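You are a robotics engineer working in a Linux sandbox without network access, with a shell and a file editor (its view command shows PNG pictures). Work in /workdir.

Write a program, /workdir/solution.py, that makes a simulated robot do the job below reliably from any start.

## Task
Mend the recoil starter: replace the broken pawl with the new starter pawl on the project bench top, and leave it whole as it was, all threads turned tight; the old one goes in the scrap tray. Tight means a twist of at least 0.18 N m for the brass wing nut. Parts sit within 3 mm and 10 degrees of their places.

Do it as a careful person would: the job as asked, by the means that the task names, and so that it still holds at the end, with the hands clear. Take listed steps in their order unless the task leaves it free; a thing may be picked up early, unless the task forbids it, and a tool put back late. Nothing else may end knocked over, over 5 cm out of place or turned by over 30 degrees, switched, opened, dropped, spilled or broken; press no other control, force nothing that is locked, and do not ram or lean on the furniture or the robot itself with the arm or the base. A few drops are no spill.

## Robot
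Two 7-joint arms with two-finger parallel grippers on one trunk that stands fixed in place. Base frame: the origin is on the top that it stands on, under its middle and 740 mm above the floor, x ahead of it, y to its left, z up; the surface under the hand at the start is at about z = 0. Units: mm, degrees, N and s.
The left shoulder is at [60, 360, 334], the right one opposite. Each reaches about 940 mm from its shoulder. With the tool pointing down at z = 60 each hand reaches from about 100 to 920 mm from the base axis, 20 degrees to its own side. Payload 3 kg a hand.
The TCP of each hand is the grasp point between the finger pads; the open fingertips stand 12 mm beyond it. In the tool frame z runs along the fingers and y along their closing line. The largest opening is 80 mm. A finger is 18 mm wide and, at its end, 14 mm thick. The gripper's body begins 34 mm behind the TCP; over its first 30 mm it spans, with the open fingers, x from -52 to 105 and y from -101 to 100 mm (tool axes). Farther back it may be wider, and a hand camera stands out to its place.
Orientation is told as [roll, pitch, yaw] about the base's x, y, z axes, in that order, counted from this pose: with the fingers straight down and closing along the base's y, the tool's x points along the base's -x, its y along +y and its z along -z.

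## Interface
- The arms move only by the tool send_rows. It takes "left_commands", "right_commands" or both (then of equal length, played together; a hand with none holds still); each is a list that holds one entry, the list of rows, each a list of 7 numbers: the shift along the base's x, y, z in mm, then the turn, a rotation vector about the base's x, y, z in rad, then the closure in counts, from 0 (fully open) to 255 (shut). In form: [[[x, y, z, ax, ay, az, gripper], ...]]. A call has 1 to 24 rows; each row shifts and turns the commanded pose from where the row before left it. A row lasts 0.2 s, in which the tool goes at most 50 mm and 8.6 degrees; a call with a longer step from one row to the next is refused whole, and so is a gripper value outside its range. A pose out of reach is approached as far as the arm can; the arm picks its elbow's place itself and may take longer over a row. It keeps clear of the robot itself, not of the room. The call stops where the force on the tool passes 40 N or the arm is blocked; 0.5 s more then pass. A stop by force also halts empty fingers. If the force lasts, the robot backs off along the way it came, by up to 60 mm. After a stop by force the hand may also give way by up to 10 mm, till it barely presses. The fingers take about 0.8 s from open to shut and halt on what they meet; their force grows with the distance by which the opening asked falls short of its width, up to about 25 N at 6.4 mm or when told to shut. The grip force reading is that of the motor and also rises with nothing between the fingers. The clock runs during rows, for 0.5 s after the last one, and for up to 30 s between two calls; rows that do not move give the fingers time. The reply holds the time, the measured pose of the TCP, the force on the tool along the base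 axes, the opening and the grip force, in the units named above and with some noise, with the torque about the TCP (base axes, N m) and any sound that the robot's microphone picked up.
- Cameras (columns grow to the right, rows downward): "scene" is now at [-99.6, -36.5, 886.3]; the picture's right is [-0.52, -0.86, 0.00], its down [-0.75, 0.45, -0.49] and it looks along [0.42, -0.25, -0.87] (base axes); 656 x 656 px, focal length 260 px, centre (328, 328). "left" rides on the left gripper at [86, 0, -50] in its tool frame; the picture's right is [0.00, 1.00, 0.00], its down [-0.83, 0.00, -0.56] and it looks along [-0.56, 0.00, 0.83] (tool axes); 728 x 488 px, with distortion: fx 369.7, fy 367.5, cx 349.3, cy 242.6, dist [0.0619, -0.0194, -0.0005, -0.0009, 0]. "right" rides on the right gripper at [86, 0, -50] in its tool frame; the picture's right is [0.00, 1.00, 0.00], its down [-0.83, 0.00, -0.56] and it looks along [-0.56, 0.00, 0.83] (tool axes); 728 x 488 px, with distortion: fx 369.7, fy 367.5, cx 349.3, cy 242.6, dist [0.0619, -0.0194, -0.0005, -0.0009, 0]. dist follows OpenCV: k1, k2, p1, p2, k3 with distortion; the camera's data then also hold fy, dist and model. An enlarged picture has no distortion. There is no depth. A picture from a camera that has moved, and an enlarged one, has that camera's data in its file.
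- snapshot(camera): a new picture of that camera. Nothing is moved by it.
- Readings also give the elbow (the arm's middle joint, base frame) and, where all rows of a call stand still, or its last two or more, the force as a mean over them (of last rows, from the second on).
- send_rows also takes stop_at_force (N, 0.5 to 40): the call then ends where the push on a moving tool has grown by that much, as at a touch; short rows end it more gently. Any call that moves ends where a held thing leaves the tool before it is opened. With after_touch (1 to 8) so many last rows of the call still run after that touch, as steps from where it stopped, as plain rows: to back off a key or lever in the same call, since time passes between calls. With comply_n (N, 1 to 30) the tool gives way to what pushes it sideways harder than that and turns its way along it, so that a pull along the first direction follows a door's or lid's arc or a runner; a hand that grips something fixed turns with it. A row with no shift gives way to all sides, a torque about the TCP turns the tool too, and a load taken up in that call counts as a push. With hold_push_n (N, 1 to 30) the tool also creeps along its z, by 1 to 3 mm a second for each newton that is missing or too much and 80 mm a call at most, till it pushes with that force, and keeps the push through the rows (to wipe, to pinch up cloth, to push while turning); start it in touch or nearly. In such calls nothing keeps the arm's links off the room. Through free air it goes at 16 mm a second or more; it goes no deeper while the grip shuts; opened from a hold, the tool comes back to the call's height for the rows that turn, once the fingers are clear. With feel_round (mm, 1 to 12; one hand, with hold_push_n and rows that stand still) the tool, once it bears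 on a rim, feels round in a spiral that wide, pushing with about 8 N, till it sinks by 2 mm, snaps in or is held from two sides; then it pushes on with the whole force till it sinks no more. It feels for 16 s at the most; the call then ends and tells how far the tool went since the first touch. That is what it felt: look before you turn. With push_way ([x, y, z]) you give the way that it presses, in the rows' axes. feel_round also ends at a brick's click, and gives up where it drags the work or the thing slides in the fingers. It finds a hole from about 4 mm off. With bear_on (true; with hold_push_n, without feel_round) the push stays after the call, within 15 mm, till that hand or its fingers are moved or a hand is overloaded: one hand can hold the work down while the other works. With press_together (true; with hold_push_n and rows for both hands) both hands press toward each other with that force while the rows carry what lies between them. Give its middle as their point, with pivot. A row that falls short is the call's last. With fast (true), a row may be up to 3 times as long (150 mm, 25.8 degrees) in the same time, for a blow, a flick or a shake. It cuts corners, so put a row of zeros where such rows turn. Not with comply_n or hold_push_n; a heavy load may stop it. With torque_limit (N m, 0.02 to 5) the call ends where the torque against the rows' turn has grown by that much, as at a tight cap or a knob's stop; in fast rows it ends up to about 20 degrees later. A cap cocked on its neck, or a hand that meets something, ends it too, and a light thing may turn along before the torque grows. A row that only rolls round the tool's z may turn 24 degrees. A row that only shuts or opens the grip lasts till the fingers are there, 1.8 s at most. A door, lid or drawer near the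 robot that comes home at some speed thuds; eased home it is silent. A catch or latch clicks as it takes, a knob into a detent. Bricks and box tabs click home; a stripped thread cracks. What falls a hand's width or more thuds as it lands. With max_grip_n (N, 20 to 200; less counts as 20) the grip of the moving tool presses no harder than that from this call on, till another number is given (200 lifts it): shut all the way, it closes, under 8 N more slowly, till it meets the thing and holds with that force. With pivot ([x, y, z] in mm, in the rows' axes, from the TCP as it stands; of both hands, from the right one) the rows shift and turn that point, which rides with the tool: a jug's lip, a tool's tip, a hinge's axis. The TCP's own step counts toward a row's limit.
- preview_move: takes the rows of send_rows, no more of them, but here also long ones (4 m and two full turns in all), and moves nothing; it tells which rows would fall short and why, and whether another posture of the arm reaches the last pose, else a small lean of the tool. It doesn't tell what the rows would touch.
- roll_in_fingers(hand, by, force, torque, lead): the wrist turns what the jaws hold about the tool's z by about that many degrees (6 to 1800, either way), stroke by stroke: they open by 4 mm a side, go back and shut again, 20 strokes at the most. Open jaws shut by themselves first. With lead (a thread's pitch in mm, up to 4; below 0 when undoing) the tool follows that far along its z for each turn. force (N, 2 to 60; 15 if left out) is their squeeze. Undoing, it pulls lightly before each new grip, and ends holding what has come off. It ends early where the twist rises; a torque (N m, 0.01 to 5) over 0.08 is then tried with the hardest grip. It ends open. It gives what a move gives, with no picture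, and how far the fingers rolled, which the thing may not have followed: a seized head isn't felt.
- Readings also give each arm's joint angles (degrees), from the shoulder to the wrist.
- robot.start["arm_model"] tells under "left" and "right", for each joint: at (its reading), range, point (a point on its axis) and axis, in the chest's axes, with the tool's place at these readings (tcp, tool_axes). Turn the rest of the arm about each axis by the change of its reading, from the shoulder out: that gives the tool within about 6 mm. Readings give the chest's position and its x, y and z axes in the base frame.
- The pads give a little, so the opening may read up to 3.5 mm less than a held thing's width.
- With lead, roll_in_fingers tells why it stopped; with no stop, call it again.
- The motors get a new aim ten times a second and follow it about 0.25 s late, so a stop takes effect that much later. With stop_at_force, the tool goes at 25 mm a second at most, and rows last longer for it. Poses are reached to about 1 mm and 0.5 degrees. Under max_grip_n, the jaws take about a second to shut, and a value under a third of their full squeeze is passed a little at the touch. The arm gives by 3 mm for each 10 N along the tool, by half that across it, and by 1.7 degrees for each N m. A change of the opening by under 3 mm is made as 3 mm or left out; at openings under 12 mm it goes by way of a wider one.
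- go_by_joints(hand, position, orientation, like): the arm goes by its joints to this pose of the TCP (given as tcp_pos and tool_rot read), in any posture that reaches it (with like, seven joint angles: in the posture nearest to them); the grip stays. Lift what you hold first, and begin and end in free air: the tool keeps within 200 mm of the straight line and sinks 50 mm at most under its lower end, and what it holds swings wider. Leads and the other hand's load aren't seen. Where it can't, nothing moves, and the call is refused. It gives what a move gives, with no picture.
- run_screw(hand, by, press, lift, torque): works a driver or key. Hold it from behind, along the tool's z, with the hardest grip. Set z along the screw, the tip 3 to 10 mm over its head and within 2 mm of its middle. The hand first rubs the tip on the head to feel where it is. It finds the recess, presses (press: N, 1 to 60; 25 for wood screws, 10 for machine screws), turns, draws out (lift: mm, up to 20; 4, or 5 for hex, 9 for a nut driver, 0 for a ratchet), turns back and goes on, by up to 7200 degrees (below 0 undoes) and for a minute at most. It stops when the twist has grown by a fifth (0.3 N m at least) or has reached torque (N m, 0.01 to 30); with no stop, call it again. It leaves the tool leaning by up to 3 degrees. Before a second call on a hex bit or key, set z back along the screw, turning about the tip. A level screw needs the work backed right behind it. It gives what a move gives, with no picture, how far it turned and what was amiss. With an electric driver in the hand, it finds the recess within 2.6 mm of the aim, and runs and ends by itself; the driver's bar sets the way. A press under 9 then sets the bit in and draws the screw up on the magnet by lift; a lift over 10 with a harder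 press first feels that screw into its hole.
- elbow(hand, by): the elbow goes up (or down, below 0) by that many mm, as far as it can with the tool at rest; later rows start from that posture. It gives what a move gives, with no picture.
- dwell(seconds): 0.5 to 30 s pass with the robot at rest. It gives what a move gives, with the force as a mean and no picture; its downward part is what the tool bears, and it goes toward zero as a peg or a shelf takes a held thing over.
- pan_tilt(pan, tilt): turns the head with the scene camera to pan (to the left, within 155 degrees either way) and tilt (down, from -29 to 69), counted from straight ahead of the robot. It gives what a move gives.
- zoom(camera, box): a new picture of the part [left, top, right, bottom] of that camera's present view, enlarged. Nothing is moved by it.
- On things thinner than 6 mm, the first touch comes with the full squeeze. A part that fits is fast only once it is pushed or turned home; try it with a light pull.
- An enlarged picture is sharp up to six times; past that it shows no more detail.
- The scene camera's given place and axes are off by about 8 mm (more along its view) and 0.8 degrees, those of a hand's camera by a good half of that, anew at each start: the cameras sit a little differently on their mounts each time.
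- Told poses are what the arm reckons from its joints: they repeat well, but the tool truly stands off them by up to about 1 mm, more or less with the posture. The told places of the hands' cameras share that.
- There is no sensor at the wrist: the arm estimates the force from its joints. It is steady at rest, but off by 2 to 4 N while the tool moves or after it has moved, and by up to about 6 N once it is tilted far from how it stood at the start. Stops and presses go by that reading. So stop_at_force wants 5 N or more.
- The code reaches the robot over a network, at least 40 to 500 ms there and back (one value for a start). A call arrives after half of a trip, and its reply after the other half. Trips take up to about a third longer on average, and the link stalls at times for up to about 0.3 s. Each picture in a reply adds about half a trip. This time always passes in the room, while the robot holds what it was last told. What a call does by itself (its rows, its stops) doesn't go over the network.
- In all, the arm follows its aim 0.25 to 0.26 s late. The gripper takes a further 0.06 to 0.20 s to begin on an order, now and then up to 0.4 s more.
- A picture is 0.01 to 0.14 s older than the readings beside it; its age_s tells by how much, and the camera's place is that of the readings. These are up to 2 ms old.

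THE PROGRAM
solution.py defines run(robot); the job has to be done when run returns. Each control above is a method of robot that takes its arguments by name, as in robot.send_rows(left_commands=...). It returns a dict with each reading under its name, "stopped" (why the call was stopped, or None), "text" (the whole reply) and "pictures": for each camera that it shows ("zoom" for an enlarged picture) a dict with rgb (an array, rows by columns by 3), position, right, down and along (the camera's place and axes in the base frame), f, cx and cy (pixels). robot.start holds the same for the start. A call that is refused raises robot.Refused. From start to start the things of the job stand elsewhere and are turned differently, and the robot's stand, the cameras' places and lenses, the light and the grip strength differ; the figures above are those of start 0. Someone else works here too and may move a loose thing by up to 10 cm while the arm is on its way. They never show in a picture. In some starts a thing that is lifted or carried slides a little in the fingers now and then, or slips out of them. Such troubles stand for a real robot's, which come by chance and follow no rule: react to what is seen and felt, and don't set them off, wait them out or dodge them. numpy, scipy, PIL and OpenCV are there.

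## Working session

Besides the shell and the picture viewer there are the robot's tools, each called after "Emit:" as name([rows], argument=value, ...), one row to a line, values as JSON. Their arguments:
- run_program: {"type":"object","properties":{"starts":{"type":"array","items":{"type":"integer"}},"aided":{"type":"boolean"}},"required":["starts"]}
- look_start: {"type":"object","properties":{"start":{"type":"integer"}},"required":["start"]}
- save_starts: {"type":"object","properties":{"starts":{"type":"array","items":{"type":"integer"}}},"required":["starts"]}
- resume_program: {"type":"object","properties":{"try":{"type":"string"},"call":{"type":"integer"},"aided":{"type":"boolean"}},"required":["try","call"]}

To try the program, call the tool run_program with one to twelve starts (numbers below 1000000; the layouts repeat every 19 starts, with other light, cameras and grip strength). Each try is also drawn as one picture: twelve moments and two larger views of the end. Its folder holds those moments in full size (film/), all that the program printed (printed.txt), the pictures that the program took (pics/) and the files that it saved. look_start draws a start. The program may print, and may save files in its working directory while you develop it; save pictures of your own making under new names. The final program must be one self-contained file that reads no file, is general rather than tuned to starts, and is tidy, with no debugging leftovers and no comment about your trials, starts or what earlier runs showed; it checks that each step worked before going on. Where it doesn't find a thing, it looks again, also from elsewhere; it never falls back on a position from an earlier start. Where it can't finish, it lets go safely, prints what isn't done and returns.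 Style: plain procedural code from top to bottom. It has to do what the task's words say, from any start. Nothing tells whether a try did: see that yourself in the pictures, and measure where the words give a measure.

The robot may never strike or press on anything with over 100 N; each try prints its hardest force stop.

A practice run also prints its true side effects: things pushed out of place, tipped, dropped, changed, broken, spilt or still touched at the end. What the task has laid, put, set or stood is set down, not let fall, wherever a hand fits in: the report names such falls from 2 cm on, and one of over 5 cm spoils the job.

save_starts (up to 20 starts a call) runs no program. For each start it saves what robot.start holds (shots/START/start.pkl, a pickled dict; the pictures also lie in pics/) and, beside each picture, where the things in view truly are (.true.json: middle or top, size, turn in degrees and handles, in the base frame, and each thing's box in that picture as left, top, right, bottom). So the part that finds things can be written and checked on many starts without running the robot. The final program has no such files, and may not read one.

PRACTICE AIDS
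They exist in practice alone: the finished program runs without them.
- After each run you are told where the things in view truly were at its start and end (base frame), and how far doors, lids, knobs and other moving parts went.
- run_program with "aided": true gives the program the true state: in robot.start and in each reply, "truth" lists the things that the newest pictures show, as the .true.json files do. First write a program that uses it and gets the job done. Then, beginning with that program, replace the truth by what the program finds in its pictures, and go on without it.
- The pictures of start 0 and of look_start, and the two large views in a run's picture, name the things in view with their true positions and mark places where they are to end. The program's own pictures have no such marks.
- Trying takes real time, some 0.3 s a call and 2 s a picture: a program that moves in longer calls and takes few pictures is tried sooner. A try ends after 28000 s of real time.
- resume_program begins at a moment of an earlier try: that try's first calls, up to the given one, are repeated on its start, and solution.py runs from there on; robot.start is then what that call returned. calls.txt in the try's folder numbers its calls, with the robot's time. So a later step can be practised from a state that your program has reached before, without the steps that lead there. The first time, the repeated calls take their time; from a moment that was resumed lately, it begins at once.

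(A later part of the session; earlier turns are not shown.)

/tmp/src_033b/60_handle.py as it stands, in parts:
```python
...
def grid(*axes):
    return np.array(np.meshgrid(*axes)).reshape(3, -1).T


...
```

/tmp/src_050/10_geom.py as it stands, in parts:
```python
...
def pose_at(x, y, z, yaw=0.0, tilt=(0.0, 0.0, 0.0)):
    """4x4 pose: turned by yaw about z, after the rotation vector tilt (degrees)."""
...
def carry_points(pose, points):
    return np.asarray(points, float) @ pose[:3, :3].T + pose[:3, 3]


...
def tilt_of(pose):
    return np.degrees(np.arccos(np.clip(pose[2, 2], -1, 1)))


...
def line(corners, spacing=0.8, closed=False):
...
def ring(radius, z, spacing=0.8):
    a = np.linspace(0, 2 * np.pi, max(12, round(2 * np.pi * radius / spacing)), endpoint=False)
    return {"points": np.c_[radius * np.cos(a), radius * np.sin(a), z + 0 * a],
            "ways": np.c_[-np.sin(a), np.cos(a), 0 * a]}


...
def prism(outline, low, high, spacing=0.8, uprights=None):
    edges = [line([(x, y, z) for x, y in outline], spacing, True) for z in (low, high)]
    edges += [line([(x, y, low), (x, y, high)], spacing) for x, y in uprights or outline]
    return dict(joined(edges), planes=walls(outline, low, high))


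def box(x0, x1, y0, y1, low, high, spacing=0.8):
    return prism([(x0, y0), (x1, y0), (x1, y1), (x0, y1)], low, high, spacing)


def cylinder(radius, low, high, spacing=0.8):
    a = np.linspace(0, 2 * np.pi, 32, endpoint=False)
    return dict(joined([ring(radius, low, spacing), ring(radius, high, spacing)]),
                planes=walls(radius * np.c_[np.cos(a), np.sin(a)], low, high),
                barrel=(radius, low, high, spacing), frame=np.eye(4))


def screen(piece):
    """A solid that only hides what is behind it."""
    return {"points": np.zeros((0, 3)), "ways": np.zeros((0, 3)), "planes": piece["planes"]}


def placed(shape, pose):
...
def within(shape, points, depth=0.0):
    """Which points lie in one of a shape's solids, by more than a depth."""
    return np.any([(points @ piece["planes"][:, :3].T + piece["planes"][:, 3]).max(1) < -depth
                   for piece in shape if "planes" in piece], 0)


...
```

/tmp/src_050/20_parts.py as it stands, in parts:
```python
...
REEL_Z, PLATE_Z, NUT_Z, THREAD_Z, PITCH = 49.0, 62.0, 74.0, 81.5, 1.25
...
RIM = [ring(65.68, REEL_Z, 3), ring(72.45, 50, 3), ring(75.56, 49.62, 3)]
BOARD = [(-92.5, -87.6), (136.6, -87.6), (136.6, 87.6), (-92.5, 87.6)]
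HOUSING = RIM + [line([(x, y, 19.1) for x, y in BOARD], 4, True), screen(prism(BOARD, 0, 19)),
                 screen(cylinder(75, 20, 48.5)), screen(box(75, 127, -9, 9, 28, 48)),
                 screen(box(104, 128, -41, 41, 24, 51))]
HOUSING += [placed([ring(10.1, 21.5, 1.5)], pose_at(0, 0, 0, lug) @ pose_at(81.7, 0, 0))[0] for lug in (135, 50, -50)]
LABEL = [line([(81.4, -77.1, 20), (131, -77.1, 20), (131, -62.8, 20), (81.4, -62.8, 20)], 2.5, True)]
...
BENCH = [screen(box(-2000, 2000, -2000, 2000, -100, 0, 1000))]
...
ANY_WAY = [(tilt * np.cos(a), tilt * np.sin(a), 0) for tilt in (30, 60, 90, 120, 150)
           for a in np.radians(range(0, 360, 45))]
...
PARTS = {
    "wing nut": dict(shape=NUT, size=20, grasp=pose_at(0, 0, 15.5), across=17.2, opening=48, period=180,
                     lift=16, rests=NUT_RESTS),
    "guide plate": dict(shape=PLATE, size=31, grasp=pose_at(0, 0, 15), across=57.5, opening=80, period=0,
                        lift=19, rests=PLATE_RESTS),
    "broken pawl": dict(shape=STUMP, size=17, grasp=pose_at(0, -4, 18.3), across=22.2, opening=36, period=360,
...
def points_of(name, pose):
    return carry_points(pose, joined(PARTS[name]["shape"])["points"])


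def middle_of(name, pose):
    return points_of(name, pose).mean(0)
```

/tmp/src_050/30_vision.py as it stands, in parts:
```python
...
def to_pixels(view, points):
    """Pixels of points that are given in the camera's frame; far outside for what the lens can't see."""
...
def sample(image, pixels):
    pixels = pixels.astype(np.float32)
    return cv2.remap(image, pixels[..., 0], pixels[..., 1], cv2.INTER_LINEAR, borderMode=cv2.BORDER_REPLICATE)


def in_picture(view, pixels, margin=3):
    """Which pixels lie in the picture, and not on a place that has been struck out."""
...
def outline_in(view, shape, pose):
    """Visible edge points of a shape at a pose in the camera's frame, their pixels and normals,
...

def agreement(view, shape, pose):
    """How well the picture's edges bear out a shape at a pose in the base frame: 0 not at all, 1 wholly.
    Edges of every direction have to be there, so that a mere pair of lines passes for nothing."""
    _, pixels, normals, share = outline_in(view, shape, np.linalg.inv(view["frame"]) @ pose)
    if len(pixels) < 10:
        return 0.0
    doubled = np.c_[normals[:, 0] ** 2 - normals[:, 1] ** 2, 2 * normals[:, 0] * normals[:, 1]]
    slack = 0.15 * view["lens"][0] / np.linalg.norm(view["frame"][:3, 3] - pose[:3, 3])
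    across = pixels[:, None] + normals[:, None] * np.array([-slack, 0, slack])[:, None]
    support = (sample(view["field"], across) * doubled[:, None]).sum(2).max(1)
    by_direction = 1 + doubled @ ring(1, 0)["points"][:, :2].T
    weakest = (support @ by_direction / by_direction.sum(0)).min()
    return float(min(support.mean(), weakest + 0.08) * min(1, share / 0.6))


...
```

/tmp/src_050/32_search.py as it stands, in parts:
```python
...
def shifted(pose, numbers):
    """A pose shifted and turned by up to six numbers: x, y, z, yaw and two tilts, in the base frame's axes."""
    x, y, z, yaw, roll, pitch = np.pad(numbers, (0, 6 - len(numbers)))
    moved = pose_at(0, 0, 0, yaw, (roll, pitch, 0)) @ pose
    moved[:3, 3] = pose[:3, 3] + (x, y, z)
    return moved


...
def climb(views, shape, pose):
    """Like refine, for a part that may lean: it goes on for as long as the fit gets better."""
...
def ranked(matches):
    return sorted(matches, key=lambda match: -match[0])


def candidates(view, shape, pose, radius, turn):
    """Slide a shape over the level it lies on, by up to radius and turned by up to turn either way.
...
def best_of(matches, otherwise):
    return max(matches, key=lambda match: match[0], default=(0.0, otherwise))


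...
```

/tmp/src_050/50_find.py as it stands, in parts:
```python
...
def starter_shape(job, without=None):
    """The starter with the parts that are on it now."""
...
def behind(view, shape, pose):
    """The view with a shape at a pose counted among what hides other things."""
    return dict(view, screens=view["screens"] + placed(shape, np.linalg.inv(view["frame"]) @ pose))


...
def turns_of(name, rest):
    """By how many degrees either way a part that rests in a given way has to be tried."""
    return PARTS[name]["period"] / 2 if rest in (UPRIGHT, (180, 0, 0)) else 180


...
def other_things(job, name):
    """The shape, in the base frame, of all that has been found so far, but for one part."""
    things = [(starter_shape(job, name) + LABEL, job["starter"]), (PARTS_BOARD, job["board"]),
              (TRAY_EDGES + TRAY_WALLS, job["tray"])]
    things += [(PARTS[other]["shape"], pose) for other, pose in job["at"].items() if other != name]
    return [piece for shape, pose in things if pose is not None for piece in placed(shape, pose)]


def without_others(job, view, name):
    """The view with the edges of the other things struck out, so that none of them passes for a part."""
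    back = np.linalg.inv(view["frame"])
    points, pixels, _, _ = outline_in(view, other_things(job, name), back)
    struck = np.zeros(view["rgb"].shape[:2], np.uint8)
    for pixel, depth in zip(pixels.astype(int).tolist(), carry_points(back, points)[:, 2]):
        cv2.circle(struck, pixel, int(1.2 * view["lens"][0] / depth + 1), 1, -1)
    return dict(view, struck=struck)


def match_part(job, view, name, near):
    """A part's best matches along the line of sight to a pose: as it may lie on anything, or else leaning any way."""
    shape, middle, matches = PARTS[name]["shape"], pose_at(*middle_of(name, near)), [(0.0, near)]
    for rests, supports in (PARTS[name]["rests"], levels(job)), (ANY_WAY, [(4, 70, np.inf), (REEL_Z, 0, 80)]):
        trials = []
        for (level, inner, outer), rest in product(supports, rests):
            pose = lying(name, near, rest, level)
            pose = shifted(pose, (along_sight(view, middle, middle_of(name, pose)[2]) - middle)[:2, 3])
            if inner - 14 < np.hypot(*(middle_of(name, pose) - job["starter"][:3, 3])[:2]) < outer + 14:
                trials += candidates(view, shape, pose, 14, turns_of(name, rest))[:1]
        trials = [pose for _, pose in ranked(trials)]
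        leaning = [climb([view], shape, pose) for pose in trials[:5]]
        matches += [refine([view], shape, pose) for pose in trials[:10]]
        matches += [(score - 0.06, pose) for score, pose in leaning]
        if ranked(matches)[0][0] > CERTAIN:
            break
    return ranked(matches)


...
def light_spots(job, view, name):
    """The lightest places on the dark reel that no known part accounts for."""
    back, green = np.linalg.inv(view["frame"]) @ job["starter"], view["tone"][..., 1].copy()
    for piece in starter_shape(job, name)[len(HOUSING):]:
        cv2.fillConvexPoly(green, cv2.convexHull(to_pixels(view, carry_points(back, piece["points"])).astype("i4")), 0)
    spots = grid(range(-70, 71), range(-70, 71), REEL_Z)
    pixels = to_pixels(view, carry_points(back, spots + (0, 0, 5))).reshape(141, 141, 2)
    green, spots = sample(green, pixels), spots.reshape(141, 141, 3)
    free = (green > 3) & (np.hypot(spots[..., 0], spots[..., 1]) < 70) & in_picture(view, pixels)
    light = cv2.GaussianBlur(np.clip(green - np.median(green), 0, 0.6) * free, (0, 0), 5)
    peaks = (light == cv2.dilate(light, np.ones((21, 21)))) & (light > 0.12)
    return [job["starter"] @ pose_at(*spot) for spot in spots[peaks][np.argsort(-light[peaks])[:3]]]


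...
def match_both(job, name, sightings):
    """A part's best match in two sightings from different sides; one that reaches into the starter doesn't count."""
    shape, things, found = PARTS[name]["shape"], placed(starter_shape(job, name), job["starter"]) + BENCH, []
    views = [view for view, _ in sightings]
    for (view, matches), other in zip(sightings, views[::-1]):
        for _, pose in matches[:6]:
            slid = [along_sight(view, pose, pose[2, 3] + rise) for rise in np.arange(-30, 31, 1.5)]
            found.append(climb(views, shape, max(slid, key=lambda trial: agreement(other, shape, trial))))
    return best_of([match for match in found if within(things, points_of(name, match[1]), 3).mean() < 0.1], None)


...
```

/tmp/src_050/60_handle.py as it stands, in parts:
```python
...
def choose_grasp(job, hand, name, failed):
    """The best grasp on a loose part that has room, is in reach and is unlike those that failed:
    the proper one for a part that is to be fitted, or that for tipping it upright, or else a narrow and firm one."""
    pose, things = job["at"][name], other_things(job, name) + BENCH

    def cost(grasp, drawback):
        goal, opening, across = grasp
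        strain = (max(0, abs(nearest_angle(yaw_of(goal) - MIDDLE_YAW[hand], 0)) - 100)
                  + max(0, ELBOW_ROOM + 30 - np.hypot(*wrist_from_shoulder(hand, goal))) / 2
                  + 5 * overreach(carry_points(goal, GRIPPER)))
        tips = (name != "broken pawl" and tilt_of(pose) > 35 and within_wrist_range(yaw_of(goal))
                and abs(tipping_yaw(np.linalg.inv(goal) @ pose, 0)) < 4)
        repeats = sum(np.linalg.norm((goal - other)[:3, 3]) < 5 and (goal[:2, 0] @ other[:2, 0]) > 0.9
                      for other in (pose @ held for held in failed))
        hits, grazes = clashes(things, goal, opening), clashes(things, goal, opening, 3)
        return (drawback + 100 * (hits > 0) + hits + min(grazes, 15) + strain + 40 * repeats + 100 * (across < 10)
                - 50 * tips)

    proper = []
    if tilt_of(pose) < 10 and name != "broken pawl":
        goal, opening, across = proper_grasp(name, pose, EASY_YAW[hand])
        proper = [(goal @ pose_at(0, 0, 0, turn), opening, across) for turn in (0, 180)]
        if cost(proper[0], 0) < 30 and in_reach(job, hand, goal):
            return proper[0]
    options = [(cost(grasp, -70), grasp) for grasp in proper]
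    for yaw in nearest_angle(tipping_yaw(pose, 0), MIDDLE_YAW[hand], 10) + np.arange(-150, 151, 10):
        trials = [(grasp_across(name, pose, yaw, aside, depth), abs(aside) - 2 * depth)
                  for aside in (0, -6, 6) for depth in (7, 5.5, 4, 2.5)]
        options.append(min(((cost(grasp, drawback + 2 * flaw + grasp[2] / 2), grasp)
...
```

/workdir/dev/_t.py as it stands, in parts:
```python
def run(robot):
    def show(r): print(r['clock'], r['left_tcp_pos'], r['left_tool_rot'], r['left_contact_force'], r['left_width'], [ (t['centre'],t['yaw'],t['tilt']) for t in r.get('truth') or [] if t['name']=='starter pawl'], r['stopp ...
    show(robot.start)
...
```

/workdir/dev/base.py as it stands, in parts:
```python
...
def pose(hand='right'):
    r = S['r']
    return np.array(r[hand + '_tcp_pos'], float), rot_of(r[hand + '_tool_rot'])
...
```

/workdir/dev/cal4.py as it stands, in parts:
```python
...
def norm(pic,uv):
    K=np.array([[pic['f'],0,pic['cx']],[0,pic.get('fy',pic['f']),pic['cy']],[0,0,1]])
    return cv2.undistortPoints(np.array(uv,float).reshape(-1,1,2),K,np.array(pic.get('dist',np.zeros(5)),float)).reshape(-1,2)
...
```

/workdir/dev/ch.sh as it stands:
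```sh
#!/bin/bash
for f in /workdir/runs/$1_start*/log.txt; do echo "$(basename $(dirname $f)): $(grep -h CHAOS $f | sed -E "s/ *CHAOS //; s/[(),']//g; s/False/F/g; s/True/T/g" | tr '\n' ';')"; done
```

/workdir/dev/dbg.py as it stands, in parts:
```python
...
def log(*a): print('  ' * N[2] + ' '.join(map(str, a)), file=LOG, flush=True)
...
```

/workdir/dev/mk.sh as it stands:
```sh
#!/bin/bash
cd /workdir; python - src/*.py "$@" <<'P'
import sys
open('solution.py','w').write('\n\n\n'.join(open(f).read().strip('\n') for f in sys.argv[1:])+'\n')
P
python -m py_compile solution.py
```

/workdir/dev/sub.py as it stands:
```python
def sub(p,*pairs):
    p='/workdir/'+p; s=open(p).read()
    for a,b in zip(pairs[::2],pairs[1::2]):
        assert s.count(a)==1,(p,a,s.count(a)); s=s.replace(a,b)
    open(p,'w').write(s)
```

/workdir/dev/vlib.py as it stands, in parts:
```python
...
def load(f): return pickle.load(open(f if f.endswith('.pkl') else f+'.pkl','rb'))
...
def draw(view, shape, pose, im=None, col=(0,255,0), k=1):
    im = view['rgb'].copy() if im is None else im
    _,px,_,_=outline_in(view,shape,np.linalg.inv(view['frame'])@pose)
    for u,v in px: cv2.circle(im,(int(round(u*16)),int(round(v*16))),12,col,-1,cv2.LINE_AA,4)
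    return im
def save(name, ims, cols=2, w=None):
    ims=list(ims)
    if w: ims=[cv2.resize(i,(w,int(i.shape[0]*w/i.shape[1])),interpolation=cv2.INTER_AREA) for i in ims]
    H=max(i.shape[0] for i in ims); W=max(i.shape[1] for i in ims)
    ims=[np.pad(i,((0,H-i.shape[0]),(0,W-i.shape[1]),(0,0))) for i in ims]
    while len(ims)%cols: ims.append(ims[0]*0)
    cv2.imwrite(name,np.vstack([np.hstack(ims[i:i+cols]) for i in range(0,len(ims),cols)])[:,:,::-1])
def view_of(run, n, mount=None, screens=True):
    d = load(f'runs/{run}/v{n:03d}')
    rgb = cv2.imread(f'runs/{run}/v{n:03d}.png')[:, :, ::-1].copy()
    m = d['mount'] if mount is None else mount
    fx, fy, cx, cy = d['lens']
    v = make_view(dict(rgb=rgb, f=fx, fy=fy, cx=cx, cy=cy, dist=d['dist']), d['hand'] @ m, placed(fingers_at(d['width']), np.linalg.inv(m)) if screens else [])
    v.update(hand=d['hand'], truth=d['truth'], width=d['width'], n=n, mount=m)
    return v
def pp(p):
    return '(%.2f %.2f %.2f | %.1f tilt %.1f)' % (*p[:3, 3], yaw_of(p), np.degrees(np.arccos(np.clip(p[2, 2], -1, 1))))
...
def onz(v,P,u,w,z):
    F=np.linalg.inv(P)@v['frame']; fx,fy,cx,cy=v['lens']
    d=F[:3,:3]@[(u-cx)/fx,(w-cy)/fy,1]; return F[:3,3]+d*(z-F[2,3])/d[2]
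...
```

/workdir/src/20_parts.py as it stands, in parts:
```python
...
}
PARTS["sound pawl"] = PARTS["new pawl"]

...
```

```bash
cd /workdir && python - <<'E'
exec(open('dev/sub.py').read())
sub('src/30_vision.py',
'''def agreement(view, shape, pose):
''', '''def doubled_angles(normals):
    return np.c_[normals[:, 0] ** 2 - normals[:, 1] ** 2, 2 * normals[:, 0] * normals[:, 1]]


def support_for(view, pixels, normals, steps):
    """How plainly the picture shows an edge like each of the given ones, at the best of some steps across it."""
    across = pixels[:, None] + normals[:, None] * steps[..., None]
    return (sample(view["field"], across) * doubled_angles(normals)[:, None]).sum(2).max(1)


def agreement(view, shape, pose):
''',
'''    doubled = np.c_[normals[:, 0] ** 2 - normals[:, 1] ** 2, 2 * normals[:, 0] * normals[:, 1]]
    slack = 0.15 * view["lens"][0] / np.linalg.norm(view["frame"][:3, 3] - pose[:3, 3])
    across = pixels[:, None] + normals[:, None] * np.array([-slack, 0, slack])[:, None]
    support = (sample(view["field"], across) * doubled[:, None]).sum(2).max(1)
    by_direction = 1 + doubled @ ring(1, 0)["points"][:, :2].T
''', '''    per_mm = view["lens"][0] / np.linalg.norm(view["frame"][:3, 3] - pose[:3, 3])
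    support = support_for(view, pixels, normals, per_mm * np.array([-0.15, 0, 0.15]))
    by_direction = 1 + doubled_angles(normals) @ ring(1, 0)["points"][:, :2].T
''')
sub('src/20_parts.py',
'''HOUSING = RIM + [line([(x, y, 19.1) for x, y in BOARD], 4, True), screen(prism(BOARD, 0, 19)),
                 screen(cylinder(75, 20, 48.5)), screen(box(75, 127, -9, 9, 28, 48)),
                 screen(box(104, 128, -41, 41, 24, 51))]
''', '''HANDLE = [box(75, 127, -9, 9, 28, 48), box(104, 128, -41, 41, 24, 51)]
HOUSING = RIM + [line([(x, y, 19.1) for x, y in BOARD], 4, True)]
HOUSING += [screen(piece) for piece in (prism(BOARD, 0, 19), cylinder(75, 20, 48.5), *HANDLE)]
''')
sub('src/50_find.py',
'''def without_others(job, view, name):
    """The view with the edges of the other things struck out, so that none of them passes for a part."""
    back = np.linalg.inv(view["frame"])
    points, pixels, _, _ = outline_in(view, other_things(job, name), back)
    struck = np.zeros(view["rgb"].shape[:2], np.uint8)
    for pixel, depth in zip(pixels.astype(int).tolist(), carry_points(back, points)[:, 2]):
        cv2.circle(struck, pixel, int(1.2 * view["lens"][0] / depth + 1), 1, -1)
    return dict(view, struck=struck)
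''', '''def covered_by(view, shape, pose):
    """A mask of the pixels that a shape at a pose takes up."""
    mask = np.zeros(view["rgb"].shape[:2], np.uint8)
    for piece in placed(shape, np.linalg.inv(view["frame"]) @ pose):
        cv2.fillConvexPoly(mask, cv2.convexHull(to_pixels(view, piece["points"]).astype(np.int32)), 1)
    return mask


def without_others(job, view, name):
    """The view with the pull handle and the edges that other things show struck out, so that none passes for a part."""
    back, struck = np.linalg.inv(view["frame"]), covered_by(view, HANDLE, job["starter"])
    points, pixels, normals, _ = outline_in(view, other_things(job, name), back)
    reaches = 1.2 * view["lens"][0] / carry_points(back, points)[:, 2]
    if len(points):
        shown = support_for(view, pixels, normals, np.outer(reaches, np.linspace(-1, 1, 9))) > 0.3
        for pixel, reach in zip(pixels[shown].astype(int).tolist(), reaches[shown]):
            cv2.circle(struck, pixel, int(reach + 1), 1, -1)
    return dict(view, struck=struck)
''',
'''    """The lightest places on the dark reel that no known part accounts for."""
    back, green = np.linalg.inv(view["frame"]) @ job["starter"], view["tone"][..., 1].copy()
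    for piece in starter_shape(job, name)[len(HOUSING):]:
        cv2.fillConvexPoly(green, cv2.convexHull(to_pixels(view, carry_points(back, piece["points"])).astype("i4")), 0)
    spots = grid(range(-70, 71), range(-70, 71), REEL_Z)
    pixels = to_pixels(view, carry_points(back, spots + (0, 0, 5))).reshape(141, 141, 2)
    green, spots = sample(green, pixels), spots.reshape(141, 141, 3)
    free = (green > 3) & (np.hypot(spots[..., 0], spots[..., 1]) < 70) & in_picture(view, pixels)
    light = cv2.GaussianBlur(np.clip(green - np.median(green), 0, 0.6) * free, (0, 0), 5)
''', '''    """The lightest or yellowest places on the dark reel and its red rim that no known part accounts for."""
    view = dict(view, struck=covered_by(view, starter_shape(job, name)[len(HOUSING):], job["starter"]))
    spots = grid(range(-74, 75), range(-74, 75), REEL_Z)
    pixels = to_pixels(view, carry_points(np.linalg.inv(view["frame"]) @ job["starter"], spots)).reshape(149, 149, 2)
    tone, spots = sample(view["tone"], pixels) @ (0, 2, -1), spots.reshape(149, 149, 3)
    free = (np.hypot(spots[..., 0], spots[..., 1]) < 74) & in_picture(view, pixels)
    light = cv2.GaussianBlur(np.clip(tone - np.median(tone), 0, 0.6) * free, (0, 0), 5)
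''',
'''    """A part's best match in two sightings from different sides; one that reaches into the starter doesn't count."""
    shape, things, found = PARTS[name]["shape"], placed(starter_shape(job, name), job["starter"]) + BENCH, []
    views = [view for view, _ in sightings]
''', '''    """A part's best match in two sightings from different sides, of those that reach into nothing else."""
    shape, things, found = PARTS[name]["shape"], placed(starter_shape(job, name), job["starter"]) + BENCH, []
    views = [view for view, _ in sightings]
    others = [middle_of(other, job["starter"] @ pose) for other, pose in job["on"].items() if other != name]
    others += [middle_of(other, pose) for other, pose in job["at"].items() if other != name]
''',
'''    return best_of([match for match in found if within(things, points_of(name, match[1]), 3).mean() < 0.1], None)
''', '''    return best_of([(score, pose) for score, pose in found if within(things, points_of(name, pose), 3).mean() < 0.1
                    and all(np.linalg.norm(middle_of(name, pose) - other) > 6 for other in others)], None)
''')
sub('src/60_handle.py',
'''    if tilt_of(pose) < 10 and name != "broken pawl":
''', '''    if tilt_of(pose) < 10 and (name != "broken pawl" or pose[2, 3] > REEL_Z - 5):
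''',
'''    the proper one for a part that is to be fitted, or that for tipping it upright, or else a narrow and firm one."""
''', '''    the proper one for a part that goes on or off the starter, that for tipping it upright, or a narrow and firm one."""
''')
E
cat > dev/t50.py <<'E'
exec(open('/workdir/dev/vlib.py').read())
import sys, time
def job_of(run, n):
    d = load(f'runs/{run}/v{n:03d}')
    st = sorted(glob.glob(f'runs/{run}/state_*.pkl'), key=os.path.getmtime)[-1]
    j = load(st); j.update(d['job']); return j
def close(run, n):
    j = job_of(run, n); v = view_of(run, n)
    return j, behind(v, starter_shape(j), j['starter'])
E
cat > /tmp/t1.py <<'E'
exec(open('/workdir/dev/t50.py').read())
ims=[]
for run,n,name,near in [('050_start3',55,'broken pawl',pose_at(342.5,-341.6,6.3,151.9)),('050_start3',93,'broken pawl',pose_at(351.2,-297.8,54.6,157.5)),('050_start3',86,'broken pawl',pose_at(297.2,-234.4,104.5,-73)),('050_start3',50,'broken pawl',pose_at(335.6,-354.5,54.9,113)),('050_start8',57,'new pawl',pose_at(252.5,-203.2,17.2,-15.9,(0,177,0))),('050_start8',55,'new pawl',pose_at(258.7,-153.6,81.5,-33))]:
    j,v=close(run,n); t=time.time(); w=without_others(j,v,name); m=match_part(j,w,name,near)
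    print(run,n,[('%.2f'%s,pp(p)) for s,p in m[:2]],'%.1f s'%(time.time()-t))
    im=v['rgb'].copy(); im[w['struck']>0]=im[w['struck']>0]//2+np.array([0,0,127],np.uint8)
    ims.append(draw(v,PARTS[name]['shape'],m[0][1],im))
save('/tmp/o.png',ims,3,480)
for run,n,name in [('050_start3',k,'broken pawl') for k in (48,51,58,65,74,82,91)]+[('050_start8',k,'new pawl') for k in (51,58)]:
    j=job_of(run,n); v=view_of(run,n)
    print(run,n,[pp(p) for p in light_spots(j,v,name)])
E
python /tmp/t1.py
```

```text
050_start3 55 [('0.02', '(346.02 -334.51 31.00 | -27.4 tilt 180.0)'), ('0.00', '(342.50 -341.60 6.30 | 151.9 tilt 0.0)')] 8.4 s
050_start3 93 [('0.37', '(352.14 -318.07 54.88 | -21.4 tilt 100.0)'), ('0.33', '(350.26 -306.58 60.00 | -22.2 tilt 180.0)')] 8.6 s
050_start3 86 [('0.44', '(338.36 -308.00 59.89 | 127.8 tilt 60.0)'), ('0.43', '(343.51 -306.68 54.37 | -76.8 tilt 86.2)')] 9.6 s
050_start3 50 [('0.44', '(374.02 -411.27 12.34 | -63.8 tilt 90.0)'), ('0.38', '(374.01 -411.27 12.34 | -64.0 tilt 89.9)')] 4.2 s
050_start8 57 [('0.43', '(241.99 -197.67 12.98 | -89.5 tilt 60.0)'), ('0.40', '(251.73 -199.55 20.36 | -86.3 tilt 120.0)')] 5.5 s
050_start8 55 [('0.26', '(265.00 -206.70 17.50 | 157.3 tilt 90.0)'), ('0.25', '(263.75 -203.22 25.49 | 151.7 tilt 90.0)')] 5.0 s
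050_start3 48 ['(346.85 -277.36 48.97 | -69.4 tilt 0.0)', '(337.10 -254.32 48.97 | -69.4 tilt 0.0)', '(353.47 -317.61 48.97 | -69.4 tilt 0.0)']
050_start3 51 ['(352.53 -317.97 48.97 | -69.4 tilt 0.0)']
050_start3 58 ['(345.33 -279.00 48.97 | -69.4 tilt 0.0)']
050_start3 65 ['(351.95 -319.25 48.97 | -69.4 tilt 0.0)', '(336.22 -288.85 48.97 | -69.4 tilt 0.0)']
050_start3 74 ['(346.27 -278.65 48.97 | -69.4 tilt 0.0)']
050_start3 82 ['(345.56 -276.78 48.97 | -69.4 tilt 0.0)', '(352.30 -320.19 48.97 | -69.4 tilt 0.0)']
050_start3 91 ['(351.49 -323.70 48.97 | -69.4 tilt 0.0)', '(349.49 -247.51 48.97 | -69.4 tilt 0.0)']
050_start8 51 ['(398.55 -176.55 49.00 | -28.0 tilt 0.0)', '(415.21 -189.95 49.00 | -28.0 tilt 0.0)']
050_start8 58 []
```

View /tmp/o.png

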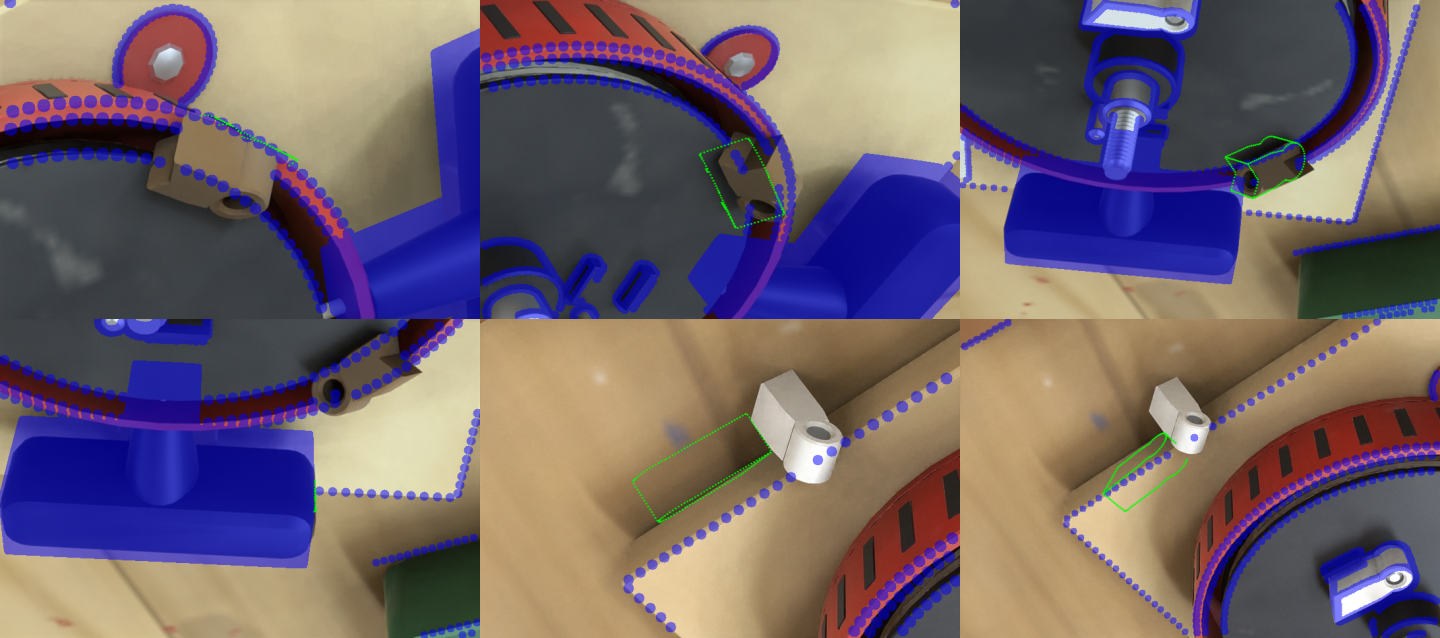

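```bash
cd /workdir && cat > /tmp/t2.py <<'E'
exec(open('/workdir/dev/t50.py').read())
ims=[]
for run,n,name,mid in [('050_start3',55,'broken pawl',(352,-317,53)),('050_start3',93,'broken pawl',(352,-317,53)),('050_start3',86,'broken pawl',(352,-317,53)),('050_start3',54,'broken pawl',(352,-317,53)),('050_start8',57,'new pawl',(262,-179,16)),('050_start8',55,'new pawl',(262,-179,16))]:
    j,v=close(run,n); t=time.time(); w=without_others(j,v,name); sh=PARTS[name]['shape']
    tr=[]
    for rest in ANY_WAY:
        p=pose_at(0,0,0,0,rest); p=shifted(p,np.array(mid)-middle_of(name,p))
        tr+=[(s,p,rest) for s,p in candidates(w,sh,p,14,180)[:1]]
    tr.sort(key=lambda x:-x[0])
    res=[(climb([w],sh,p),i,s) for i,(s,p,r) in enumerate(tr)]
    res.sort(key=lambda x:-x[0][0])
    print(run,n,'top cand %.2f'%tr[0][0],[('%.2f/%.2f'%(m[0],agreement(v,sh,m[1])),i,'%.2f'%s,pp(m[1]),middle_of(name,m[1]).round(0)) for m,i,s in res[:2]])
    im=v['rgb'].copy()
    ims.append(draw(v,sh,res[0][0][1],im))
save('/tmp/o.png',ims,3,480)
E
python /tmp/t2.py
```

```text
050_start3 55 top cand 0.41 [('0.84/0.79', 4, '0.39', '(358.23 -314.53 51.00 | -19.9 tilt 52.8)', array([ 353., -315.,   54.])), ('0.54/0.51', 22, '0.35', '(349.23 -313.50 48.99 | -55.8 tilt 60.9)', array([ 353., -315.,   53.]))]
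050_start3 93 top cand 0.51 [('0.87/0.85', 3, '0.50', '(357.46 -316.81 48.16 | -22.6 tilt 50.4)', array([ 353., -317.,   52.])), ('0.51/0.43', 6, '0.49', '(347.40 -319.65 48.49 | 153.4 tilt 38.0)', array([ 352., -319.,   53.]))]
050_start3 86 top cand 0.61 [('0.90/0.88', 3, '0.55', '(357.14 -313.50 49.58 | -22.8 tilt 50.1)', array([ 352., -314.,   53.])), ('0.65/0.65', 1, '0.57', '(350.16 -310.35 56.03 | 157.0 tilt 129.8)', array([ 353., -315.,   53.]))]
050_start3 54 top cand 0.42 [('0.85/0.80', 0, '0.42', '(358.21 -314.57 50.93 | -19.9 tilt 52.7)', array([ 353., -315.,   54.])), ('0.61/0.59', 24, '0.35', '(357.79 -312.03 54.03 | 131.8 tilt 124.1)', array([ 353., -315.,   53.]))]
050_start8 57 top cand 0.58 [('0.93/0.92', 2, '0.51', '(260.57 -173.68 15.70 | -171.8 tilt 89.2)', array([ 262., -179.,   16.])), ('0.73/0.73', 14, '0.45', '(262.36 -185.05 14.97 | 8.0 tilt 90.6)', array([ 261., -180.,   15.]))]
050_start8 55 top cand 0.57 [('0.89/0.88', 6, '0.51', '(260.55 -173.67 15.70 | -172.2 tilt 89.3)', array([ 262., -179.,   16.])), ('0.69/0.69', 23, '0.44', '(262.10 -184.73 15.30 | 8.1 tilt 90.0)', array([ 261., -179.,   15.]))]
```

View /tmp/o.png

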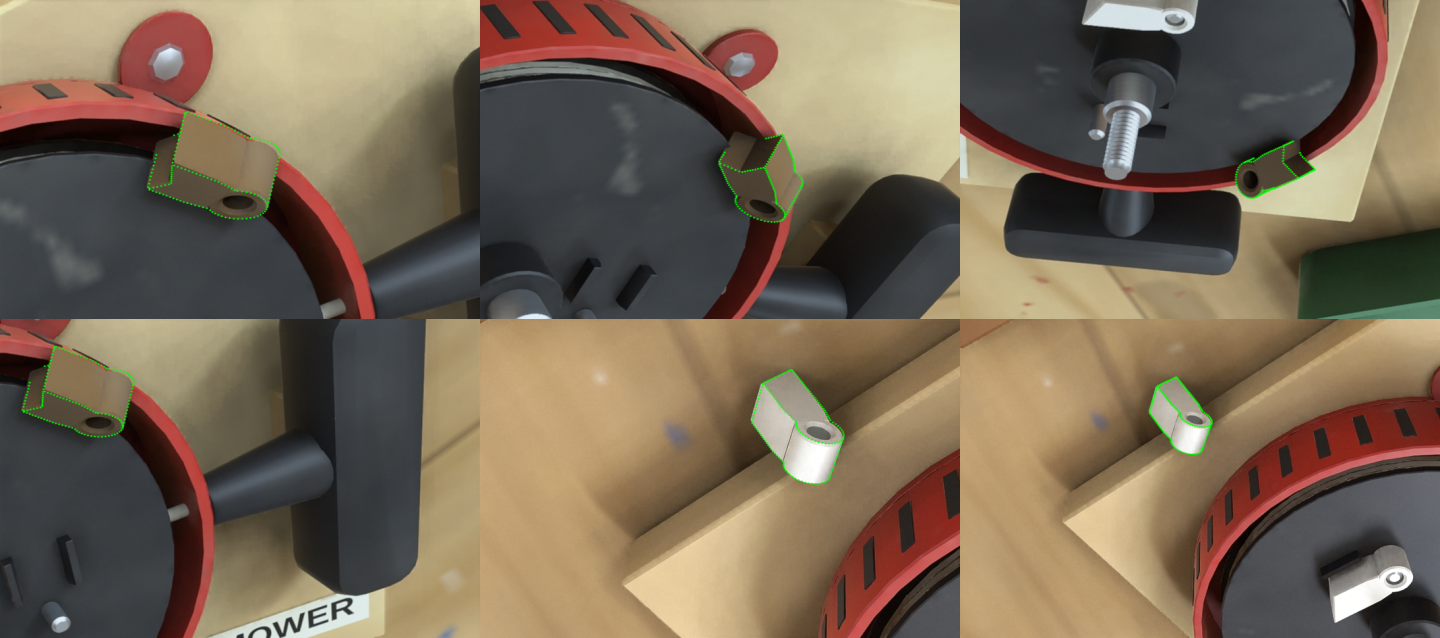

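```bash
cd /workdir && python - <<'E'
exec(open('dev/sub.py').read())
sub('src/50_find.py',
'''                trials += candidates(view, shape, pose, 14, turns_of(name, rest))[:1]
        trials = [pose for _, pose in ranked(trials)]
        leaning = [climb([view], shape, pose) for pose in trials[:5]]
''', '''                trials += candidates(view, shape, pose, 22, turns_of(name, rest))[:1]
        trials = [pose for _, pose in ranked(trials) if outline_in(view, shape, back @ pose)[3] > 0.4]
        leaning = [climb([view], shape, pose) for pose in trials[:4 + len(rests) // 4]]
''',
'''    shape, middle, matches = PARTS[name]["shape"], pose_at(*middle_of(name, near)), [(0.0, near)]
''', '''    shape, middle, matches = PARTS[name]["shape"], pose_at(*middle_of(name, near)), [(0.0, near)]
    back = np.linalg.inv(view["frame"])
''')
E
cat > dev/cmp_match.py <<'E'
import sys,re,time,json
which=sys.argv[1]
s=open('/workdir/dev/t50.py').read().replace("exec(open('/workdir/dev/vlib.py').read())","exec(open('/workdir/dev/vlib.py').read().replace('/workdir/src/', '%s/'))"%which)
exec(s)
cv2.setNumThreads(1)
cases=[]
for f in sorted(glob.glob('runs/047_*/log.txt')+glob.glob('runs/050_*/log.txt')):
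    run=f.split('/')[1]; truth={}
    for l in open(f):
        m=re.search(r'TRUTH (.+?) \[(.+?)\] (\S+) (\S+)',l)
        if m: truth.setdefault(m[1],[]).append((eval(m[2]),float(m[4])))
        m=re.search(r'< match_part v(\d+) (.+?) \((\S+) (\S+) (\S+)\|(\S+) t(\S+)\) = \[(\S+)',l)
        if m: cases.append((run,int(m[1]),m[2],[float(m[k]) for k in (3,4,5,6)],float(m[8]),{k:list(v) for k,v in truth.items()}))
out=[]
rng=np.random.default_rng(0)
for run,n,name,near,old,truth in cases:
    key={'new pawl':'starter pawl','sound pawl':'starter pawl'}.get(name,name)
    cand=[k for k in truth if key in k]
    if not cand: continue
    d=load(f'runs/{run}/v{n:03d}')
    ts=[t for t in d['truth'] or [] if t['name']==cand[0]]
    j,v=close(run,n)
    ts=[t for t in ts if not any(np.linalg.norm(middle_of(o,j['starter']@p)-t['centre'])<5 for o,p in j['on'].items())]
    back=np.linalg.inv(v['frame'])
    ts=[t for t in ts if in_picture(v,to_pixels(v,carry_points(back,[t['centre']])),60)[0]]
    keep=rng.random()
    if ts and old>0.8 and keep>0.15: continue
    if not ts and keep>0.12: continue
    p=pose_at(0,0,0,near[3]); c=onz(v,np.eye(4),v['rgb'].shape[1]/2,v['rgb'].shape[0]/2,near[2]+5); p=shifted(p,c-middle_of(name,p))
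    t0=time.process_time(); m=match_part(j,without_others(j,v,name),name,p)[0]; dt=time.process_time()-t0
    miss=None
    if ts:
        ray=middle_of(name,m[1])-v['frame'][:3,3]; ray/=np.linalg.norm(ray); e=np.array(ts[0]['centre'])-v['frame'][:3,3]; miss=float(np.linalg.norm(e-ray*(e@ray)))
    print(json.dumps([run,n,name,round(m[0],2),miss and round(miss,1),ts[0]['tilt'] if ts else None,round(tilt_of(m[1])),round(dt,1)]),flush=True)
E
(OMP_NUM_THREADS=1 python dev/cmp_match.py /tmp/src_050 > /tmp/cm_old.txt 2>&1 &); OMP_NUM_THREADS=1 timeout 570 python dev/cmp_match.py /workdir/src > /tmp/cm_new.txt 2>&1; wc -l /tmp/cm_*.txt; tail -3 /tmp/cm_new.txt
```

```text
  122 /tmp/cm_new.txt
  134 /tmp/cm_old.txt
  256 total
["050_start17", 62, "new pawl", 0.74, 0.7, 90, 90, 1.1]
["050_start17", 64, "new pawl", 0.75, 3.6, 90, 120, 5.6]
["050_start17", 67, "new pawl", 0.74, 4.4, 90, 60, 5.7]
```

```bash
cd /workdir && cat > dev/cmp_show.py <<'E'
import json,numpy as np
o={tuple(r[:2]):r for r in map(json.loads,open('/tmp/cm_old.txt'))}; n={tuple(r[:2]):r for r in map(json.loads,open('/tmp/cm_new.txt'))}
ks=[k for k in n if k in o]
def ok(r): return r[4] is not None and r[4]<5 and r[3]>0.55
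def good(r): return ok(r) and min(abs(r[5]-r[6]),abs(180-r[5]-r[6]))<15 and r[3]>0.7
pos=[k for k in ks if n[k][4] is not None]; neg=[k for k in ks if n[k][4] is None]
print(len(pos),'visible: found old',sum(ok(o[k]) for k in pos),'new',sum(ok(n[k]) for k in pos),' good old',sum(good(o[k]) for k in pos),'new',sum(good(n[k]) for k in pos))
print(len(neg),'absent: >0.55 old',sum(o[k][3]>.55 for k in neg),'new',sum(n[k][3]>.55 for k in neg),'>0.4',sum(o[k][3]>.4 for k in neg),sum(n[k][3]>.4 for k in neg))
print('time',np.mean([o[k][7] for k in ks]),np.mean([n[k][7] for k in ks]))
for k in pos:
    if not good(n[k]) or not good(o[k]): print(k,n[k][2],'true tilt',n[k][5],'old',o[k][3],o[k][4],o[k][6],'new',n[k][3],n[k][4],n[k][6])
E
python dev/cmp_show.py
```

```text
105 visible: found old 93 new 94  good old 81 new 83
17 absent: >0.55 old 2 new 2 >0.4 8 6
time 3.9999999999999996 4.506557377049181
('047_start0', 112) broken pawl true tilt 90 old 0.65 1.0 90 new 0.65 1.0 90
('047_start10', 33) wing nut true tilt 90 old 0.17 48.5 89 new 0.49 67.3 90
('047_start10', 38) wing nut true tilt 90 old 0.7 0.6 90 new 0.7 0.6 90
('047_start13', 66) wing nut true tilt 90 old 0.7 0.7 89 new 0.7 0.6 88
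('047_start13', 71) wing nut true tilt 90 old 0.68 1.5 89 new 0.68 1.4 89
('047_start16', 32) wing nut true tilt 80 old 0.47 1.0 160 new 0.54 0.7 79
('047_start16', 33) wing nut true tilt 80 old 0.35 51.8 90 new 0.41 53.2 120
('047_start16', 37) wing nut true tilt 80 old 0.51 0.7 79 new 0.51 0.7 79
('047_start16', 44) wing nut true tilt 80 old 0.4 1.7 88 new 0.39 2.4 90
('047_start16', 46) wing nut true tilt 80 old 0.33 14.6 89 new 0.4 1.8 88
('047_start16', 48) wing nut true tilt 80 old 0.26 56.9 95 new 0.27 52.6 29
('047_start4', 46) broken pawl true tilt 90 old 0.68 2.1 90 new 0.7 3.3 90
('047_start4', 140) wing nut true tilt 0 old 0.22 8.3 89 new 0.28 2.4 46
('047_start7', 35) wing nut true tilt 90 old 0.7 1.0 89 new 0.7 1.0 89
('047_start7', 40) wing nut true tilt 90 old 0.69 1.2 89 new 0.69 1.2 89
('047_start7', 42) wing nut true tilt 90 old 0.24 51.3 89 new 0.24 51.3 89
('047_start7', 74) broken pawl true tilt 180 old 0.52 1.2 90 new 0.52 1.2 90
('047_start7', 180) broken pawl true tilt 180 old 0.78 1.8 150 new 0.78 1.8 150
('050_start12', 45) broken pawl true tilt 0 old 0.55 2.8 91 new 0.77 3.1 0
('050_start12', 46) broken pawl true tilt 0 old 0.17 80.2 120 new 0.19 83.9 60
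('050_start12', 47) broken pawl true tilt 0 old 0.69 3.0 0 new 0.8 3.2 0
('050_start15', 51) broken pawl true tilt 0 old 0.65 1.7 90 new 0.65 1.7 90
('050_start17', 64) new pawl true tilt 90 old 0.65 0.4 93 new 0.75 3.6 120
('050_start17', 67) new pawl true tilt 90 old 0.73 1.2 120 new 0.74 4.4 60
```

```bash
cd /workdir && pkill -f cmp_match; dev/mk.sh dev/dbg.py dev/chaos.py && awk 'length>120{print FILENAME": "FNR}' src/*.py
```

```text
(no output)
```

Emit:
run_program(starts=[3,8,12], aided=true)

```text
start 3: the program ran to its end; ended at 1670 s after 719 calls; force stops 0; side effects: none; picture: runs/051_start3/film.png
truly, at the start (base frame, mm): recoil starter middle [295.0, -317.0, 44.0], turned -68.0 degrees; starter pawl middle [275.0, -268.0, 55.0], turned 112.0 degrees; guide plate middle [287.0, -297.0, 68.0], turned -68.0 degrees; starter pawl middle [146.0, -118.0, 18.0], turned -43.0 degrees; brass wing nut middle [287.0, -297.0, 83.0], turned -68.0 degrees; scrap tray inside top [516.0, -455.0, 4.0], turned -41.0 degrees; leaflet middle [694.0, -171.0, 133.0], turned -40.0 degrees; scrap tray middle [516.0, -455.0, 15.0], turned -41.0 degrees
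truly, at the end (base frame, mm): recoil starter middle [295.0, -318.0, 44.0], turned -68.0 degrees; starter pawl middle [275.0, -269.0, 55.0], turned 112.0 degrees; guide plate middle [287.0, -297.0, 68.0], turned -72.0 degrees; brass wing nut middle [287.0, -297.0, 83.0], turned 119.0 degrees; broken pawl middle [515.0, -454.0, 9.0], turned -180.0 degrees; scrap tray inside top [516.0, -455.0, 4.0], turned -41.0 degrees; scrap tray middle [516.0, -455.0, 15.0], turned -41.0 degrees; leaflet middle [694.0, -171.0, 133.0], turned -40.0 degrees
The wing nut is tight, at about 0.60 N m.
Done: the new pawl is in, the starter is closed and the broken pawl lies in the scrap tray.

start 8: the program ran to its end; ended at 1004 s after 491 calls; force stops 0; side effects: none; picture: runs/051_start8/film.png
truly, at the start (base frame, mm): recoil starter middle [383.0, -215.0, 44.0], turned -28.0 degrees; starter pawl middle [336.0, -190.0, 55.0], turned 152.0 degrees; guide plate middle [363.0, -205.0, 68.0], turned -28.0 degrees; starter pawl middle [174.0, -113.0, 18.0], turned -36.0 degrees; brass wing nut middle [363.0, -205.0, 83.0], turned -28.0 degrees; broken pawl middle [389.0, -223.0, 55.0], turned -28.0 degrees; scrap tray inside top [492.0, -447.0, 4.0], turned -35.0 degrees; scrap tray middle [492.0, -447.0, 15.0], turned -35.0 degrees; leaflet middle [636.0, -121.0, 133.0], turned -42.0 degrees; parts board middle [171.0, -118.0, 6.0], turned -36.0 degrees
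truly, at the end (base frame, mm): recoil starter middle [383.0, -214.0, 44.0], turned -28.0 degrees; starter pawl middle [336.0, -189.0, 55.0], turned 152.0 degrees; guide plate middle [363.0, -203.0, 68.0], turned -32.0 degrees; brass wing nut middle [363.0, -203.0, 83.0], turned 156.0 degrees; broken pawl middle [491.0, -446.0, 10.0], turned -90.0 degrees; scrap tray inside top [492.0, -447.0, 4.0], turned -35.0 degrees; scrap tray middle [492.0, -447.0, 15.0], turned -35.0 degrees; leaflet middle [636.0, -121.0, 133.0], turned -42.0 degrees
The wing nut is tight, at about 0.61 N m.
Done: the new pawl is in, the starter is closed and the broken pawl lies in the scrap tray.

start 12: the program ran to its end; ended at 1201 s after 567 calls; force stops 0; side effects: none; picture: runs/051_start12/film.png
truly, at the start (base frame, mm): recoil starter middle [367.0, -232.0, 44.0], turned -48.0 degrees; starter pawl middle [332.0, -192.0, 55.0], turned 132.0 degrees; guide plate middle [353.0, -215.0, 68.0], turned -48.0 degrees; starter pawl middle [141.0, -123.0, 18.0], turned -61.0 degrees; brass wing nut middle [353.0, -215.0, 83.0], turned -48.0 degrees; broken pawl middle [370.0, -241.0, 55.0], turned -48.0 degrees; scrap tray inside top [496.0, -465.0, 4.0], turned -28.0 degrees; scrap tray middle [496.0, -465.0, 15.0], turned -28.0 degrees; leaflet middle [654.0, -137.0, 133.0], turned -38.0 degrees; parts board middle [136.0, -126.0, 6.0], turned -61.0 degrees
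truly, at the end (base frame, mm): recoil starter middle [367.0, -231.0, 44.0], turned -49.0 degrees; starter pawl middle [332.0, -191.0, 55.0], turned 131.0 degrees; guide plate middle [352.0, -215.0, 68.0], turned -16.0 degrees; brass wing nut middle [353.0, -214.0, 83.0], turned 135.0 degrees; broken pawl middle [496.0, -465.0, 10.0], turned -90.0 degrees; scrap tray inside top [496.0, -465.0, 4.0], turned -28.0 degrees; scrap tray middle [496.0, -465.0, 15.0], turned -28.0 degrees; leaflet middle [654.0, -137.0, 133.0], turned -38.0 degrees
The wing nut is tight, at about 0.51 N m.
Done: the new pawl is in, the starter is closed and the broken pawl lies in the scrap tray.
```

```bash
cd /workdir && dev/ch.sh 051; cat dev/st.sh; dev/st.sh 051; for s in 3 8 12; do echo == $s; grep -A3 CHAOS runs/051_start$s/log.txt | grep -E "CHAOS|TRUTH" | sed -E 's/^ +//'; done
```

```text
051_start12: guide plate F F r 56;broken pawl F F r 12;guide plate T F r 153;wing nut T F r 79;
051_start3: wing nut F F r 26;broken pawl F F r 36;new pawl T F r 24;guide plate T F r 29;wing nut T F r 95;
051_start8: wing nut F F r 169;guide plate F F r 18;wing nut T F r 27;
#!/bin/bash
for f in /workdir/runs/$1_start*/log.txt; do echo "$(basename $(dirname $f)) slips $(grep -c 'held thing left' $f) seeks $(grep -c '> seek' $f) set_right $(grep -c '> set_right' $f) closefail $(grep -c 'close_on  = False' $f) feel $(grep -c -i 'felt\|feel' $f) pick_ups $(grep -c '> pick_up' $f) surveys $(grep -c '> survey_starter' $f)/$(grep -c '> survey_tray' $f) 40N $(grep -c '40 N' $f) cal $(grep '< calibrate ' $f | sed -E 's/.*= \[([0-9.]+).*/\1/' | tr '\n' ' ')"; done
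051_start12 slips 2 seeks 9 set_right 1 closefail 0 feel 0 pick_ups 11 surveys 1/1 40N 0 cal 0.83 0.88 
051_start3 slips 2 seeks 16 set_right 5 closefail 0 feel 0 pick_ups 16 surveys 1/1 40N 0 cal 0.78 0.89 
051_start8 slips 1 seeks 5 set_right 1 closefail 0 feel 0 pick_ups 8 surveys 1/1 40N 0 cal 0.80 0.89 
== 3
CHAOS ('wing nut', False, False) r 26
TRUTH guide plate [287.0, -297.0, 68.0] -68.0 5
TRUTH brass wing nut [288.0, -273.0, 81.0] -28.0 5
CHAOS ('broken pawl', False, False) r 36
TRUTH broken pawl [312.0, -251.0, 54.0] 105.0 90
CHAOS ('new pawl', True, False) r 24
TRUTH starter pawl [275.0, -269.0, 55.0] 112.0 0
TRUTH starter pawl [240.0, -258.0, 54.0] -113.0 90
CHAOS ('guide plate', True, False) r 29
TRUTH guide plate [266.0, -221.0, 47.0] -69.0 55
CHAOS ('wing nut', True, False) r 95
TRUTH brass wing nut [257.0, -187.0, 9.0] 52.0 90
== 8
CHAOS ('wing nut', False, False) r 169
TRUTH brass wing nut [297.0, -70.0, 9.0] -74.0 0
CHAOS ('guide plate', False, False) r 18
TRUTH guide plate [364.0, -204.0, 68.0] -27.0 0
CHAOS ('wing nut', True, False) r 27
TRUTH brass wing nut [345.0, -164.0, 58.0] -148.0 0
== 12
CHAOS ('guide plate', False, False) r 56
TRUTH guide plate [332.0, -188.0, 65.0] -46.0 23
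CHAOS ('broken pawl', False, False) r 12
TRUTH broken pawl [370.0, -241.0, 55.0] -47.0 0
CHAOS ('guide plate', True, False) r 153
TRUTH guide plate [237.0, -78.0, 6.0] -82.0 0
CHAOS ('wing nut', True, False) r 79
TRUTH brass wing nut [307.0, -116.0, 9.0] -133.0 90
```

```bash
cd /workdir && rm -rf /tmp/src_051 && cp -r src /tmp/src_051 && dev/mk.sh && awk 'length>120' solution.py; wc -l solution.py; grep -n -i -E "truth|debug|pickle|open\(|imwrite|chaos" solution.py; python -c "import ast;ast.parse(open('solution.py').read())"; uptime; ps aux --sort=-%cpu | head -4 | cut -c1-150
```

```text
1645 solution.py
 02:58:57 up 16:57,  0 users,  load average: 0.08, 0.22, 0.23
USER       PID %CPU %MEM    VSZ   RSS TTY      STAT START   TIME COMMAND
root         1  0.4  0.3  67092 14196 ?        S<Ll Dec26   4:36 /process_api --firecracker-init --addr 0.0.0.0:2024 --max-ws-buffer-size 32768 --bloc
root      6843  0.4  0.0      0     0 ?        I    Dec26   2:45 [kdamond.0]
```

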